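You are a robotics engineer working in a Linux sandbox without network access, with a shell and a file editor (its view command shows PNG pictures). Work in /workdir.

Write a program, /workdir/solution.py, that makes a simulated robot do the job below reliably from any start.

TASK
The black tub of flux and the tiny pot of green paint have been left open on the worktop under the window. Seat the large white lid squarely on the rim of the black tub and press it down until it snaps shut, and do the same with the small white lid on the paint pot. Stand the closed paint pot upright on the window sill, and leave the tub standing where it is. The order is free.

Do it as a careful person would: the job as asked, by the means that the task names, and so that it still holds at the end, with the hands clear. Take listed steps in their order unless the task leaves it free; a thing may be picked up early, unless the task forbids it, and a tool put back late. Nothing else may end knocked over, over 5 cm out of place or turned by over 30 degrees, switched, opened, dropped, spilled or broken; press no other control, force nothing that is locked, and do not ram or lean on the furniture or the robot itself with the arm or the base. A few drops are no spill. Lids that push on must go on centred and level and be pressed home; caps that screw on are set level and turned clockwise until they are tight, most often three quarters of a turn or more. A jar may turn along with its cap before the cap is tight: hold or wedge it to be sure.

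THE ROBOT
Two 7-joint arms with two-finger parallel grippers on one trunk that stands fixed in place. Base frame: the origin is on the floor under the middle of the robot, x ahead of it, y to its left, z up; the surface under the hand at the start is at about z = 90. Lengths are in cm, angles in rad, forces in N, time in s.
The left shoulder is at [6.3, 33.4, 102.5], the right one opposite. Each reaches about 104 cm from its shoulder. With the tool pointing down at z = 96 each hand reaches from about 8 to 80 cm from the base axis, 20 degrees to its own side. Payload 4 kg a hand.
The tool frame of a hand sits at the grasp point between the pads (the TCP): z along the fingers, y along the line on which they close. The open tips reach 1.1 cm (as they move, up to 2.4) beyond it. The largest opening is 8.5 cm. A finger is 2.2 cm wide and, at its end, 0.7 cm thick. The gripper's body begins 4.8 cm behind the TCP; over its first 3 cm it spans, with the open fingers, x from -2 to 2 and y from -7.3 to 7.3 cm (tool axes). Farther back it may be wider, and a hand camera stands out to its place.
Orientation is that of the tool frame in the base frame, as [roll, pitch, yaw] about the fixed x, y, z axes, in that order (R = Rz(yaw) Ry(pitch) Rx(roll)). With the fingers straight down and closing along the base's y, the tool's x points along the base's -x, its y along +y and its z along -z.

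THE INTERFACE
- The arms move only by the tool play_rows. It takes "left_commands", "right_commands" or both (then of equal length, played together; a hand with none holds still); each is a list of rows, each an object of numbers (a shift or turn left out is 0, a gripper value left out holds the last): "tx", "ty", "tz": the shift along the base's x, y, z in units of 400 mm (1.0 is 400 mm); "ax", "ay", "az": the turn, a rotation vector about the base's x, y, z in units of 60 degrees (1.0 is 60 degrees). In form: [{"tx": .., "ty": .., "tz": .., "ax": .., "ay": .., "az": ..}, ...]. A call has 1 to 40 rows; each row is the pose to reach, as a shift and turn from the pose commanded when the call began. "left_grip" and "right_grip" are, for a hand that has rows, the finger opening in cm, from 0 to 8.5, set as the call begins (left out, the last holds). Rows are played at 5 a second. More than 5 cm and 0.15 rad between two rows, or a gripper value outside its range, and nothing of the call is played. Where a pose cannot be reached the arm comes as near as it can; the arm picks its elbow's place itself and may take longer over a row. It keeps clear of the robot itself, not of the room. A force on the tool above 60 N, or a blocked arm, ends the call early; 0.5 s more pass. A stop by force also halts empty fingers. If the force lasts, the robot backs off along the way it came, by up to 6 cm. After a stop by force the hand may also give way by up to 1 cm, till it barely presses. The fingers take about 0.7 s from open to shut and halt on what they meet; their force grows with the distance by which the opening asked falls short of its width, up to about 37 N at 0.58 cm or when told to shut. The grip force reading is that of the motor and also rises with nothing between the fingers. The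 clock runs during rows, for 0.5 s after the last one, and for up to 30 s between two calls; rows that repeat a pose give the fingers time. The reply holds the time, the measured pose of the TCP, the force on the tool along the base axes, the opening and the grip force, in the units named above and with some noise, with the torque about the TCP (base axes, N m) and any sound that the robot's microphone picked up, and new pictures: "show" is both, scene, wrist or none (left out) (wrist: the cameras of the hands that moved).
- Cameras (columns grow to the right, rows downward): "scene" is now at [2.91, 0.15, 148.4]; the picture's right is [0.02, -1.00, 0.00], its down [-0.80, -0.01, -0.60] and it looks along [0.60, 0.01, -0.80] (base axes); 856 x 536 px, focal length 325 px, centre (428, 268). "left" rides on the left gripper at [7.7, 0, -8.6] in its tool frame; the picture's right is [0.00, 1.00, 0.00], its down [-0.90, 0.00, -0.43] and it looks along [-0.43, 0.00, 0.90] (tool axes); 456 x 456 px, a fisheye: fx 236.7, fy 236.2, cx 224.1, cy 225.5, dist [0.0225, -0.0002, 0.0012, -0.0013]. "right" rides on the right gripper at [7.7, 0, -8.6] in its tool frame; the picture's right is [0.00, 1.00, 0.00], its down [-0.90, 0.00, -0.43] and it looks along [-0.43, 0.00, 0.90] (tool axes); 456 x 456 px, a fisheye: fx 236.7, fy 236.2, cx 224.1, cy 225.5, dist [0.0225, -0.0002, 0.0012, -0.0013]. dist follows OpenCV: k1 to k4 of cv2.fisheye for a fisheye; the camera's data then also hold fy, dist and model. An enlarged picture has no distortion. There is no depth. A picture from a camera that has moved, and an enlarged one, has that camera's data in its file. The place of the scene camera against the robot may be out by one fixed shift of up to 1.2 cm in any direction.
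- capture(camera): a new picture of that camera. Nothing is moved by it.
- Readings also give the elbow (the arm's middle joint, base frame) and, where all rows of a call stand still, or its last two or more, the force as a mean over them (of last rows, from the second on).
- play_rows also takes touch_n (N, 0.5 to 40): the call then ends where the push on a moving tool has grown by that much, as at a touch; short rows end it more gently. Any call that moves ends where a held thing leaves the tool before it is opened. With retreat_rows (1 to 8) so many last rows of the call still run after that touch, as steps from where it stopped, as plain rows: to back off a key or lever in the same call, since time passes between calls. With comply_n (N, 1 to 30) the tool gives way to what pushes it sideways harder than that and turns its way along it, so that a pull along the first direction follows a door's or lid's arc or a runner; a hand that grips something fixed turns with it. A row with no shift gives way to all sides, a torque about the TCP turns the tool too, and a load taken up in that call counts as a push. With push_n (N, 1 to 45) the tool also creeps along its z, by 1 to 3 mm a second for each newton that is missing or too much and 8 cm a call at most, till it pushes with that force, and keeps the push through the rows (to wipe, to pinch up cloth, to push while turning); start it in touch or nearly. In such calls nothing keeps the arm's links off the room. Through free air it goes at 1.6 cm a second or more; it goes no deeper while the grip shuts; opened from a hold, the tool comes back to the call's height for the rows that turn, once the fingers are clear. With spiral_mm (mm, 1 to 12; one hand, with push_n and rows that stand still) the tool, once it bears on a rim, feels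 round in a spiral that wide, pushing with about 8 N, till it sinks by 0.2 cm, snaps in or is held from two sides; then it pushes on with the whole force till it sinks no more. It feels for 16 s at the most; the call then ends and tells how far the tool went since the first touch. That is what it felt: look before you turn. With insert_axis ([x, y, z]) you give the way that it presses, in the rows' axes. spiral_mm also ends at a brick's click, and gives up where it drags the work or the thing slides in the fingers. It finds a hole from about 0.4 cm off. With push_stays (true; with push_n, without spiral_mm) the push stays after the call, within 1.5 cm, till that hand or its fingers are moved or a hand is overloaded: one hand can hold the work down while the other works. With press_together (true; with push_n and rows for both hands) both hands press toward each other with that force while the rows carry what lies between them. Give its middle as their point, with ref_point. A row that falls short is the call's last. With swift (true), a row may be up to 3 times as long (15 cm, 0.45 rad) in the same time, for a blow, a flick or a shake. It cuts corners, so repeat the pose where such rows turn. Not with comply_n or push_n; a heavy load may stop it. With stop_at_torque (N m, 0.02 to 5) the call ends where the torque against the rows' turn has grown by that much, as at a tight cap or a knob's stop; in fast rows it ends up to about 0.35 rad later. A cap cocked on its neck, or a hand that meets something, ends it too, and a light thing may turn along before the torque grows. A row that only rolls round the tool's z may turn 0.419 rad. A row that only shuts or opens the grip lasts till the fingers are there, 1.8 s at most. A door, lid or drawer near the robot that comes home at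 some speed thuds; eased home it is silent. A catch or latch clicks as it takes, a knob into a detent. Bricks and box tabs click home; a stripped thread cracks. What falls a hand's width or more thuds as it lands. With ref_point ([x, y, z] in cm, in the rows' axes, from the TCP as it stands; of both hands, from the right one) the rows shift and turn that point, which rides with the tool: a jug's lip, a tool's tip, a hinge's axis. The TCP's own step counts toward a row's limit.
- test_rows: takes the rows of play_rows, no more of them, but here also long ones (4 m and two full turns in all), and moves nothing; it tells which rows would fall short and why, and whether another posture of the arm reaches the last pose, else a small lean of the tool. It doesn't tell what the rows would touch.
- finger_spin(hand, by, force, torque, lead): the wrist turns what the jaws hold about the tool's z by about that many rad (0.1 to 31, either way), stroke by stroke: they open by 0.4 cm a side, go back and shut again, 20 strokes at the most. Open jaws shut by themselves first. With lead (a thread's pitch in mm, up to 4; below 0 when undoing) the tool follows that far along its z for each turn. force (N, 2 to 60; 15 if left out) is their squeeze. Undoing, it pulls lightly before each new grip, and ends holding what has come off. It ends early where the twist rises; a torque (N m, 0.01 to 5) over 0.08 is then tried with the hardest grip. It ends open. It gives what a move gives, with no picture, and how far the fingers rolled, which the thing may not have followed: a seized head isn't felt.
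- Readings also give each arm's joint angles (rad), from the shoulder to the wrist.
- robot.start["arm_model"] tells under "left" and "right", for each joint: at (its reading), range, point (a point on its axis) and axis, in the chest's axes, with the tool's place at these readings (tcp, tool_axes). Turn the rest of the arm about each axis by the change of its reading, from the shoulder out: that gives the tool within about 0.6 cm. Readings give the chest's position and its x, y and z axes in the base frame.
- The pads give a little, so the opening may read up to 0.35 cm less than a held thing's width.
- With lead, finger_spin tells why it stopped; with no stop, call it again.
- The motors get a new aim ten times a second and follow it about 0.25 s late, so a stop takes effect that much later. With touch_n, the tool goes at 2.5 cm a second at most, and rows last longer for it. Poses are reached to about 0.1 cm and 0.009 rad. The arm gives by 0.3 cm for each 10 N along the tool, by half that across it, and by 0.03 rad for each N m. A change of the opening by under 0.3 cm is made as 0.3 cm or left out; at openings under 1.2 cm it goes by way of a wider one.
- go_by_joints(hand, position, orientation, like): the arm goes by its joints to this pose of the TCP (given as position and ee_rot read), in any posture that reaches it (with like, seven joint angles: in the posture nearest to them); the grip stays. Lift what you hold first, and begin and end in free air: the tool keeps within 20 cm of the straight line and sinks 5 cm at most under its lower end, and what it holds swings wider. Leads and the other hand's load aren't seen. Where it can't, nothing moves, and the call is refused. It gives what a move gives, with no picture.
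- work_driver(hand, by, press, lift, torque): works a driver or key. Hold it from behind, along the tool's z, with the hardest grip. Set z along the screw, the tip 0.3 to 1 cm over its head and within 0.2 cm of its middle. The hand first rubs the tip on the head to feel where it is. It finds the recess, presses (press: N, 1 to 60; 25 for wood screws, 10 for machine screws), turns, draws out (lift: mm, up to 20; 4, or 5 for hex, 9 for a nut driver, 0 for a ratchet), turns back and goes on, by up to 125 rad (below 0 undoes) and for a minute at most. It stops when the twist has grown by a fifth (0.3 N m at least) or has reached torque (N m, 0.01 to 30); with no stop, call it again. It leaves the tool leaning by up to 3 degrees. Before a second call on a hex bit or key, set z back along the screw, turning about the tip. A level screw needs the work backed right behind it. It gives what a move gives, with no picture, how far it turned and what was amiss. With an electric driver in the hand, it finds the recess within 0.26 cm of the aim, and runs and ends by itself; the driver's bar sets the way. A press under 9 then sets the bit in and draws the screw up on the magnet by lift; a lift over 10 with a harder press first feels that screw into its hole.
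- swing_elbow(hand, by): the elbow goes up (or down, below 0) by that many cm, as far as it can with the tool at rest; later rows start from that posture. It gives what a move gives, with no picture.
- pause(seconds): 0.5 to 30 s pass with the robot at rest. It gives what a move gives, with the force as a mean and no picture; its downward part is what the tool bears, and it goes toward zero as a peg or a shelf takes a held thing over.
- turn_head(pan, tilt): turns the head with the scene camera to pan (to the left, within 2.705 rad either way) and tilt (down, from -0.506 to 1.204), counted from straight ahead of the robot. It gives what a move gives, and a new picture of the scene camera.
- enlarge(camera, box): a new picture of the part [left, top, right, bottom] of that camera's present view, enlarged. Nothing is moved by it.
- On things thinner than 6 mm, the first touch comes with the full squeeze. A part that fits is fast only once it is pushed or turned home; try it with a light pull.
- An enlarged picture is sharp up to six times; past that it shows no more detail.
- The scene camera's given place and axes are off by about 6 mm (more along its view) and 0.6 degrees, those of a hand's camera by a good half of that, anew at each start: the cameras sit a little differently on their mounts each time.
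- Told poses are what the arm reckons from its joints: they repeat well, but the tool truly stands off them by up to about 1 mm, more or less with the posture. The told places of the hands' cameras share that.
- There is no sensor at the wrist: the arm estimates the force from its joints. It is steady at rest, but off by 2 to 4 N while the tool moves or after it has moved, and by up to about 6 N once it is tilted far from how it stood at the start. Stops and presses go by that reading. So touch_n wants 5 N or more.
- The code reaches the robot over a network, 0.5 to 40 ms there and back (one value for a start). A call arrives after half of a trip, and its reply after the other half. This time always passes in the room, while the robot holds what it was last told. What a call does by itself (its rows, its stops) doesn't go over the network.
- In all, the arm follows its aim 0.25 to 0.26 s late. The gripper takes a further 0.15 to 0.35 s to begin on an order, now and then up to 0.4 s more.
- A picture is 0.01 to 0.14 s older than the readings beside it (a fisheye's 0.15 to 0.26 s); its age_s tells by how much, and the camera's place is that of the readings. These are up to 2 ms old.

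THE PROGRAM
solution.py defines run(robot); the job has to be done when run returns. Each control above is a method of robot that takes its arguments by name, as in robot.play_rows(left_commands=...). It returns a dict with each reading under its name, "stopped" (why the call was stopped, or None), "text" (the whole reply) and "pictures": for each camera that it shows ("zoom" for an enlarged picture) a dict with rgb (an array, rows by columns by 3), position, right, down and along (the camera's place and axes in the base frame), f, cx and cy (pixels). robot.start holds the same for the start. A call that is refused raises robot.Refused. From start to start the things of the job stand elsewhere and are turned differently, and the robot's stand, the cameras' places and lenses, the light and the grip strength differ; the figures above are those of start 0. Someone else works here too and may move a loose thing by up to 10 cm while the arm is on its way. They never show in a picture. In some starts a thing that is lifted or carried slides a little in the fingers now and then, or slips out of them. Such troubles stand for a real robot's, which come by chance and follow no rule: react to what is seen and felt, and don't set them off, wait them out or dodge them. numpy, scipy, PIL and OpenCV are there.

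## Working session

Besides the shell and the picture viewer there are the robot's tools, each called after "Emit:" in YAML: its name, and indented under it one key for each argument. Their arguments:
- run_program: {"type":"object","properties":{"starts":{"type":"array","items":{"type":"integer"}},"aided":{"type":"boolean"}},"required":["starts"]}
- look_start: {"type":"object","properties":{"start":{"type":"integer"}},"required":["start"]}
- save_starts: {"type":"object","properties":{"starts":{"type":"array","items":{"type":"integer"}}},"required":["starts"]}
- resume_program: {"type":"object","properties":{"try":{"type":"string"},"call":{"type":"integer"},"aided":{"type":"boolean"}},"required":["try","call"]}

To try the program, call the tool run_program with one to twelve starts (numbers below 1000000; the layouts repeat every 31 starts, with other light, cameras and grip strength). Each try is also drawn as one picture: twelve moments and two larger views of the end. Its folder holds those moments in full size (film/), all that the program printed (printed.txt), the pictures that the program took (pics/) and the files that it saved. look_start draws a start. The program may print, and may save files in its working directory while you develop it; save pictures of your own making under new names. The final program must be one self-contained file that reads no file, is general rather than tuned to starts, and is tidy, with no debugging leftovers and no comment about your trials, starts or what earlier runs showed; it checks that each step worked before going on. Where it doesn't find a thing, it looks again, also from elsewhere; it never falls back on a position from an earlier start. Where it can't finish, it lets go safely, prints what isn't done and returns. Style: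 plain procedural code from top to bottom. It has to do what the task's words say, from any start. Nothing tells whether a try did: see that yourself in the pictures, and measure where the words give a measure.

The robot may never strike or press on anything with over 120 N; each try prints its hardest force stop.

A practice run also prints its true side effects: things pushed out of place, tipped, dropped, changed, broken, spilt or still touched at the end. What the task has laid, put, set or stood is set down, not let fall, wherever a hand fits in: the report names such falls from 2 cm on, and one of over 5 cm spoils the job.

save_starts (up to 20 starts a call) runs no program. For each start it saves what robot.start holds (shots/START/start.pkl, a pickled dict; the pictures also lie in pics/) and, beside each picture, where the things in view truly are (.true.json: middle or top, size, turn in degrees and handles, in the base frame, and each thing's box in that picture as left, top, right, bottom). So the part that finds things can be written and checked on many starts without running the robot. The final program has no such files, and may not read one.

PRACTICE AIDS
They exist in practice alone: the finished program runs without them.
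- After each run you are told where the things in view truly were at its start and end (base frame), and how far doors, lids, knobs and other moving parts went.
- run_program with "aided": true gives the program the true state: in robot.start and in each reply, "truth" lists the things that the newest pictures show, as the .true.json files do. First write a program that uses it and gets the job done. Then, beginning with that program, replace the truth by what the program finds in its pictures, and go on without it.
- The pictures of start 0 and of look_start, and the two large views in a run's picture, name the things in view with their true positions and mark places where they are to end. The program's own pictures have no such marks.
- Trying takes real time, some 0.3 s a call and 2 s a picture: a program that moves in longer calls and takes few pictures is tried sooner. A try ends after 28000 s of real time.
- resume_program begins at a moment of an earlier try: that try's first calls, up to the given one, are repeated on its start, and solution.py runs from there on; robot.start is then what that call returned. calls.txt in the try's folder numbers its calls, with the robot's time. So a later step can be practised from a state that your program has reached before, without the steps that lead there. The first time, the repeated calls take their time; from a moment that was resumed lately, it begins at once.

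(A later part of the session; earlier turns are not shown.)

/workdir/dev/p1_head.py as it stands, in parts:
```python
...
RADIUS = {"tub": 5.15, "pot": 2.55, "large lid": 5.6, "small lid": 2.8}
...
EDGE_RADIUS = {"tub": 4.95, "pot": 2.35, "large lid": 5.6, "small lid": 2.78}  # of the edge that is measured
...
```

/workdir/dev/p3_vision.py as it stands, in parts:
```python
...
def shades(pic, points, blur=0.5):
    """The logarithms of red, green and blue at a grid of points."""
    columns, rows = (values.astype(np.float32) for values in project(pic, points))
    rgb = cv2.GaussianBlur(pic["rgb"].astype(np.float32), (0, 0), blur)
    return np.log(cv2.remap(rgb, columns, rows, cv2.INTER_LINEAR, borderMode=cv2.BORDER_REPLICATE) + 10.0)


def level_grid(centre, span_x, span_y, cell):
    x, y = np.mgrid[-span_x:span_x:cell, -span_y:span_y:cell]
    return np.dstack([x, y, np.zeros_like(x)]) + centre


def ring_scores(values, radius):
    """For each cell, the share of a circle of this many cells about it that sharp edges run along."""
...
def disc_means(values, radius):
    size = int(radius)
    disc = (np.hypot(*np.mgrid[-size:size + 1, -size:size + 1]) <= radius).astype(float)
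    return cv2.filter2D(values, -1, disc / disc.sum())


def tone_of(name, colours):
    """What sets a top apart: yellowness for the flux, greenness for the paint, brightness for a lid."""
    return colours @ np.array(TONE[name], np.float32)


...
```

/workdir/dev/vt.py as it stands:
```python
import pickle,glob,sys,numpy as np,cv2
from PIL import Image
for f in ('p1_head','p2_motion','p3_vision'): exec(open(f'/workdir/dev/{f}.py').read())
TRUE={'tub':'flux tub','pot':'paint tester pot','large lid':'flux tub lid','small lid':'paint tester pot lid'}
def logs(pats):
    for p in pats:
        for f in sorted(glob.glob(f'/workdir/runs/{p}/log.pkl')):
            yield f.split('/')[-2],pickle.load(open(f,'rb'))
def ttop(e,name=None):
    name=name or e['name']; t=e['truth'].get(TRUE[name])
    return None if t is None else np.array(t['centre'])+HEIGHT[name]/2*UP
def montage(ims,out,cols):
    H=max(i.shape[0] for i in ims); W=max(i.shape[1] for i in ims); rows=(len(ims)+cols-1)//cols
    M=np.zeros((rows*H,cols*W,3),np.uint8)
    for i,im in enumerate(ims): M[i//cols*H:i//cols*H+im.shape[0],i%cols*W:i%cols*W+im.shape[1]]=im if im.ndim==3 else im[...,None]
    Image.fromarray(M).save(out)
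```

```bash
cd /workdir; sed -i 's/^FAINT_EDGE = .*/FAINT_EDGE = 0.005/; s/^EDGE_RADIUS = {.*}/EDGE_RADIUS = {"tub": 4.97, "pot": 2.43, "large lid": 5.52, "small lid": 2.75}/' dev/p1_head.py
cat > dev/t5.py <<'EOF'
exec(open('/workdir/dev/vt.py').read())
import json
np.set_printoptions(precision=2,suppress=True,linewidth=200)
def feats(pic,name,t,centre,sx,sy,cell):
    grid=level_grid(np.r_[centre[:2],t[2]],sx,sy,cell); col=shades(pic,grid)
    d=np.linalg.norm(grid[...,:2]-t[:2],axis=-1)
    out=[]
    for tn in ('small lid',name):
        sc=ring_scores(tone_of(tn,col),(RADIUS[name] if tn!=name else EDGE_RADIUS[name])/cell)
        a=np.where(d<2.5,sc,-1); i=np.unravel_index(a.argmax(),a.shape); b=np.where(d>4,sc,-1); j=np.unravel_index(b.argmax(),b.shape)
        out+=[a.max(),b.max()]
        if tn=='small lid': at=i; err=grid[i]-t; fa=grid[j]
    for tn in ('tub','pot'):
        v=tone_of(tn,col); m=disc_means(v-np.median(v),0.7*RADIUS[name]/cell); out.append(m[at])
    return np.array(out),err,fa
R={}
for run,L in logs(['009_*','016_start1','017_start[289]*','018_*']):
    for e in L:
        if e['kind']=='scene':
            for n in TRUE:
                t=ttop(e,n)
                if t is None: continue
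                f,err,fa=feats(e['pic'],n,t,np.array([58,-5,0]),30,53,0.2); R.setdefault(('scene',n),[]).append(f)
                if f[0]<f[1]+0.1: print(run,n,f,err,fa)
        if e['kind']=='wide' and 'near' in e:
            t=ttop(e); f,err,fa=feats(e['pic'],e['name'],t,e['near'],20,20,0.1); R.setdefault(('wide',e['name']),[]).append(f)
for k,v in R.items():
    v=np.array(v); print(k,len(v),'\n  min',v.min(0),'\n  med',np.median(v,0),'\n  max',v.max(0))
EOF
python3 dev/t5.py
```

```text
009_start0 tub [0.83 0.77 0.88 0.36 0.27 0.32] [-1.7  1.5  0. ] [ 37.4  13.4 101.2]
009_start0 pot [0.73 0.84 0.33 0.37 0.02 0.17] [-0.9  1.9  0. ] [ 42.  -27.6  95.2]
009_start0 large lid [0.89 0.82 0.9  0.81 0.   0.01] [-1.4  1.2  0. ] [ 48.2 -15.2  91.2]
009_start0 small lid [ 0.82  0.73  0.82  0.73 -0.03 -0.01] [-1.   2.2  0. ] [ 70.6 -28.4  91.2]
009_start1 tub [0.85 0.79 0.52 0.21 0.21 0.24] [-1.6  0.6  0. ] [ 42.2  12.6 101.2]
009_start1 pot [0.66 0.85 0.28 0.22 0.02 0.16] [-0.5  0.2  0. ] [ 47.  -28.4  95.2]
009_start1 large lid [0.88 0.88 0.88 0.88 0.01 0.01] [-0.6  0.4  0. ] [72.2 -4.6 91.2]
009_start17 tub [0.75 0.8  0.68 0.17 0.15 0.17] [ 0.2 -0.1  0. ] [ 43.   16.2 101.2]
009_start17 pot [0.72 0.88 0.54 0.25 0.02 0.17] [0.6 0.  0. ] [ 48.  -24.8  95.2]
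009_start8 tub [0.9  0.85 0.37 0.23 0.11 0.1 ] [-0.9  0.2  0. ] [ 46.6  16.8 101.2]
009_start8 pot [0.81 0.93 0.45 0.21 0.03 0.19] [-0.4  0.4  0. ] [ 52.  -24.4  95.2]
016_start1 tub [0.86 0.79 0.52 0.23 0.21 0.24] [-1.6  0.6  0. ] [ 42.2  12.6 101.2]
016_start1 pot [0.65 0.85 0.24 0.26 0.02 0.16] [-0.7  0.6  0. ] [ 47.  -28.4  95.2]
016_start1 large lid [0.88 0.88 0.88 0.88 0.01 0.01] [-0.6  0.4  0. ] [72.2 -4.4 91.2]
017_start21 tub [0.78 0.84 0.78 0.16 0.17 0.18] [-1.  0.  0.] [ 38.2  16.4 101.2]
017_start21 pot [0.77 0.89 0.65 0.33 0.02 0.17] [-0.3  0.3  0. ] [ 42.6 -24.6  95.2]
017_start26 tub [0.64 0.85 0.21 0.21 0.1  0.09] [-0.9  0.   0. ] [ 47.   21.  101.2]
017_start26 pot [0.79 0.93 0.52 0.31 0.03 0.18] [-0.5  0.4  0. ] [ 52.  -20.2  95.2]
017_start8 tub [0.9  0.84 0.36 0.22 0.11 0.1 ] [-0.9  0.2  0. ] [ 46.6  16.8 101.2]
017_start8 pot [0.77 0.93 0.46 0.24 0.02 0.17] [0.4 0.6 0. ] [ 52.  -24.4  95.2]
017_start9 tub [0.75 0.78 0.81 0.18 0.16 0.16] [-1.2  0.3  0. ] [ 42.   20.8 101.2]
017_start9 pot [0.84 0.91 0.6  0.26 0.02 0.17] [-0.7  0.7  0. ] [ 47.4 -19.6  95.2]
017_start9 small lid [0.9  0.84 0.9  0.84 0.01 0.04] [-0.6  1.   0. ] [67.6 -7.  91.2]
018_start0 tub [0.84 0.75 0.88 0.36 0.27 0.32] [-1.7  1.5  0. ] [ 37.4  13.2 101.2]
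018_start0 pot [0.74 0.83 0.39 0.38 0.03 0.18] [-1.3  1.9  0. ] [ 42.  -27.6  95.2]
018_start0 large lid [ 0.87  0.83  0.88  0.81 -0.    0.01] [-1.4  1.2  0. ] [ 48.2 -15.2  91.2]
018_start0 small lid [ 0.79  0.74  0.79  0.74 -0.03 -0.01] [-1.4  2.   0. ] [ 70.2 -28.6  91.2]
018_start11 pot [0.81 0.9  0.82 0.32 0.02 0.18] [0.2 0.4 0. ] [ 52.4 -24.8  95.2]
018_start11 large lid [0.85 0.83 0.86 0.8  0.03 0.04] [0.4 0.2 0. ] [ 52.8 -11.8  91.2]
018_start11 small lid [0.9  0.82 0.9  0.82 0.01 0.02] [0.  0.4 0. ] [ 47.8 -24.2  91.2]
018_start12 large lid [0.65 0.57 0.65 0.59 0.05 0.  ] [0.2 0.2 0. ] [76.  11.8 91.2]
018_start12 small lid [0.66 0.82 0.66 0.82 0.05 0.  ] [-0.4  0.   0. ] [53.8 -2.2 91.2]
018_start17 tub [0.73 0.78 0.65 0.18 0.15 0.17] [ 0.2 -0.3  0. ] [ 43.   16.2 101.2]
018_start17 pot [0.74 0.87 0.58 0.22 0.02 0.17] [0.6 0.  0. ] [ 48.  -24.8  95.2]
018_start2 tub [0.91 0.84 0.29 0.21 0.14 0.14] [-2.2 -0.8  0. ] [ 36.8  15.6 101.2]
018_start2 pot [0.82 0.86 0.51 0.28 0.02 0.17] [-2.4 -0.7  0. ] [ 40.6 -25.8  95.2]
018_start2 large lid [0.9  0.93 0.92 0.93 0.   0.  ] [-2.2 -1.   0. ] [72.8 12.4 91.2]
018_start2 small lid [ 0.84  0.83  0.84  0.83 -0.03 -0.01] [-2.4 -0.6  0. ] [ 56.8 -13.8  91.2]
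018_start3 tub [0.9  0.87 0.36 0.17 0.12 0.11] [-0.4  0.7  0. ] [ 41.8  12.8 101.2]
018_start3 pot [0.86 0.83 0.44 0.27 0.02 0.18] [-0.6  0.6  0. ] [ 47.  -29.4  95.2]
018_start3 small lid [ 0.83  0.85  0.83  0.85 -0.03 -0.01] [-0.8  0.6  0. ] [ 76.4 -19.8  91.2]
018_start4 tub [0.88 0.81 0.51 0.3  0.22 0.25] [-1.9  0.2  0. ] [ 42.   16.8 101.2]
018_start4 pot [0.89 0.93 0.77 0.38 0.02 0.18] [-1.   0.5  0. ] [ 46.6 -24.4  95.2]
018_start4 small lid [0.92 0.9  0.92 0.9  0.01 0.07] [-1.2  0.8  0. ] [50.4 -5.8 91.2]
018_start5 tub [0.91 0.82 0.37 0.21 0.13 0.15] [-2.   0.2  0. ] [ 41.2  16.  101.2]
018_start5 pot [0.85 0.89 0.8  0.21 0.02 0.17] [-1.6 -0.1  0. ] [ 46.4 -24.6  95.2]
018_start5 large lid [ 0.91  0.94  0.92  0.94 -0.    0.  ] [-2.2 -0.6  0. ] [80.4  9.  91.2]
018_start5 small lid [ 0.89  0.86  0.89  0.86 -0.02 -0.01] [-1.4  0.6  0. ] [49.4  0.6 91.2]
('scene', 'tub') 17 
  min [0.64 0.63 0.13 0.16 0.05 0.  ] 
  med [0.85 0.8  0.52 0.21 0.15 0.17] 
  max [0.91 0.87 0.91 0.38 0.27 0.32]
('scene', 'pot') 17 
  min [0.65 0.67 0.24 0.21 0.01 0.16] 
  med [0.79 0.88 0.52 0.27 0.02 0.17] 
  max [0.89 0.93 0.82 0.38 0.03 0.19]
('scene', 'large lid') 16 
  min [ 0.65  0.56  0.65  0.56 -0.    0.  ] 
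  med [0.89 0.75 0.9  0.73 0.   0.01] 
  max [0.92 0.94 0.93 0.94 0.05 0.05]
('scene', 'small lid') 17 
  min [ 0.66  0.64  0.66  0.64 -0.03 -0.01] 
  med [ 0.88  0.77  0.88  0.77 -0.01  0.  ] 
  max [0.93 0.9  0.93 0.9  0.05 0.07]
('wide', 'tub') 24 
  min [0.91 0.3  0.86 0.12 0.31 0.38] 
  med [0.95 0.35 0.93 0.15 0.43 0.6 ] 
  max [0.97 0.45 0.95 0.19 0.45 0.62]
('wide', 'small lid') 69 
  min [ 0.71  0.38  0.71  0.38 -0.03 -0.02] 
  med [ 0.78  0.46  0.78  0.46 -0.03 -0.01] 
  max [0.94 0.88 0.94 0.88 0.06 0.07]
('wide', 'pot') 17 
  min [0.75 0.37 0.73 0.11 0.03 0.18] 
  med [0.86 0.5  0.83 0.15 0.03 0.2 ] 
  max [0.91 0.88 0.85 0.48 0.03 0.21]
('wide', 'large lid') 23 
  min [ 0.81  0.26  0.85  0.25 -0.    0.  ] 
  med [0.93 0.3  0.93 0.31 0.   0.01] 
  max [0.97 0.38 0.97 0.41 0.03 0.05]
```

```bash
cd /workdir; cat > dev/t6.py <<'EOF'
exec(open('/workdir/dev/vt.py').read())
ims=[]
for run,L in logs(['017_start26','017_start8','018_start0','018_start12','018_start4','018_start11']):
    for e in L:
        if e['kind'] in('scene','sill'):
            s=[x for x in L if 'garden window sill' in x['truth']][0]['truth']['garden window sill']['top']
            g=level_grid(np.array([s[0]-6,-10,99.6]),22,45,0.2); c=shades(e['pic'],g)
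            im=np.clip(np.exp(c)-10,0,255).astype(np.uint8)
            cy=-10 if e['kind']=='scene' else e['pic']['position'][1]
            w=25 if e['kind']=='scene' else 10
            prof=np.median(c.mean(-1)[:,np.abs(g[0,:,1]-cy)<w],axis=1)
            pl=np.full((im.shape[0],150,3),255,np.uint8)
            cv2.polylines(pl,[np.c_[(prof-4.2)*100,np.arange(len(prof))].astype(np.int32)],False,(0,0,255))
            im=np.hstack([im,pl]); im[110,::8]=(255,0,0); ims.append(np.ascontiguousarray(im[::-1]))
montage(ims,'/workdir/pics/a.png',2)
EOF
python3 dev/t6.py
```

```text
(no output)
```

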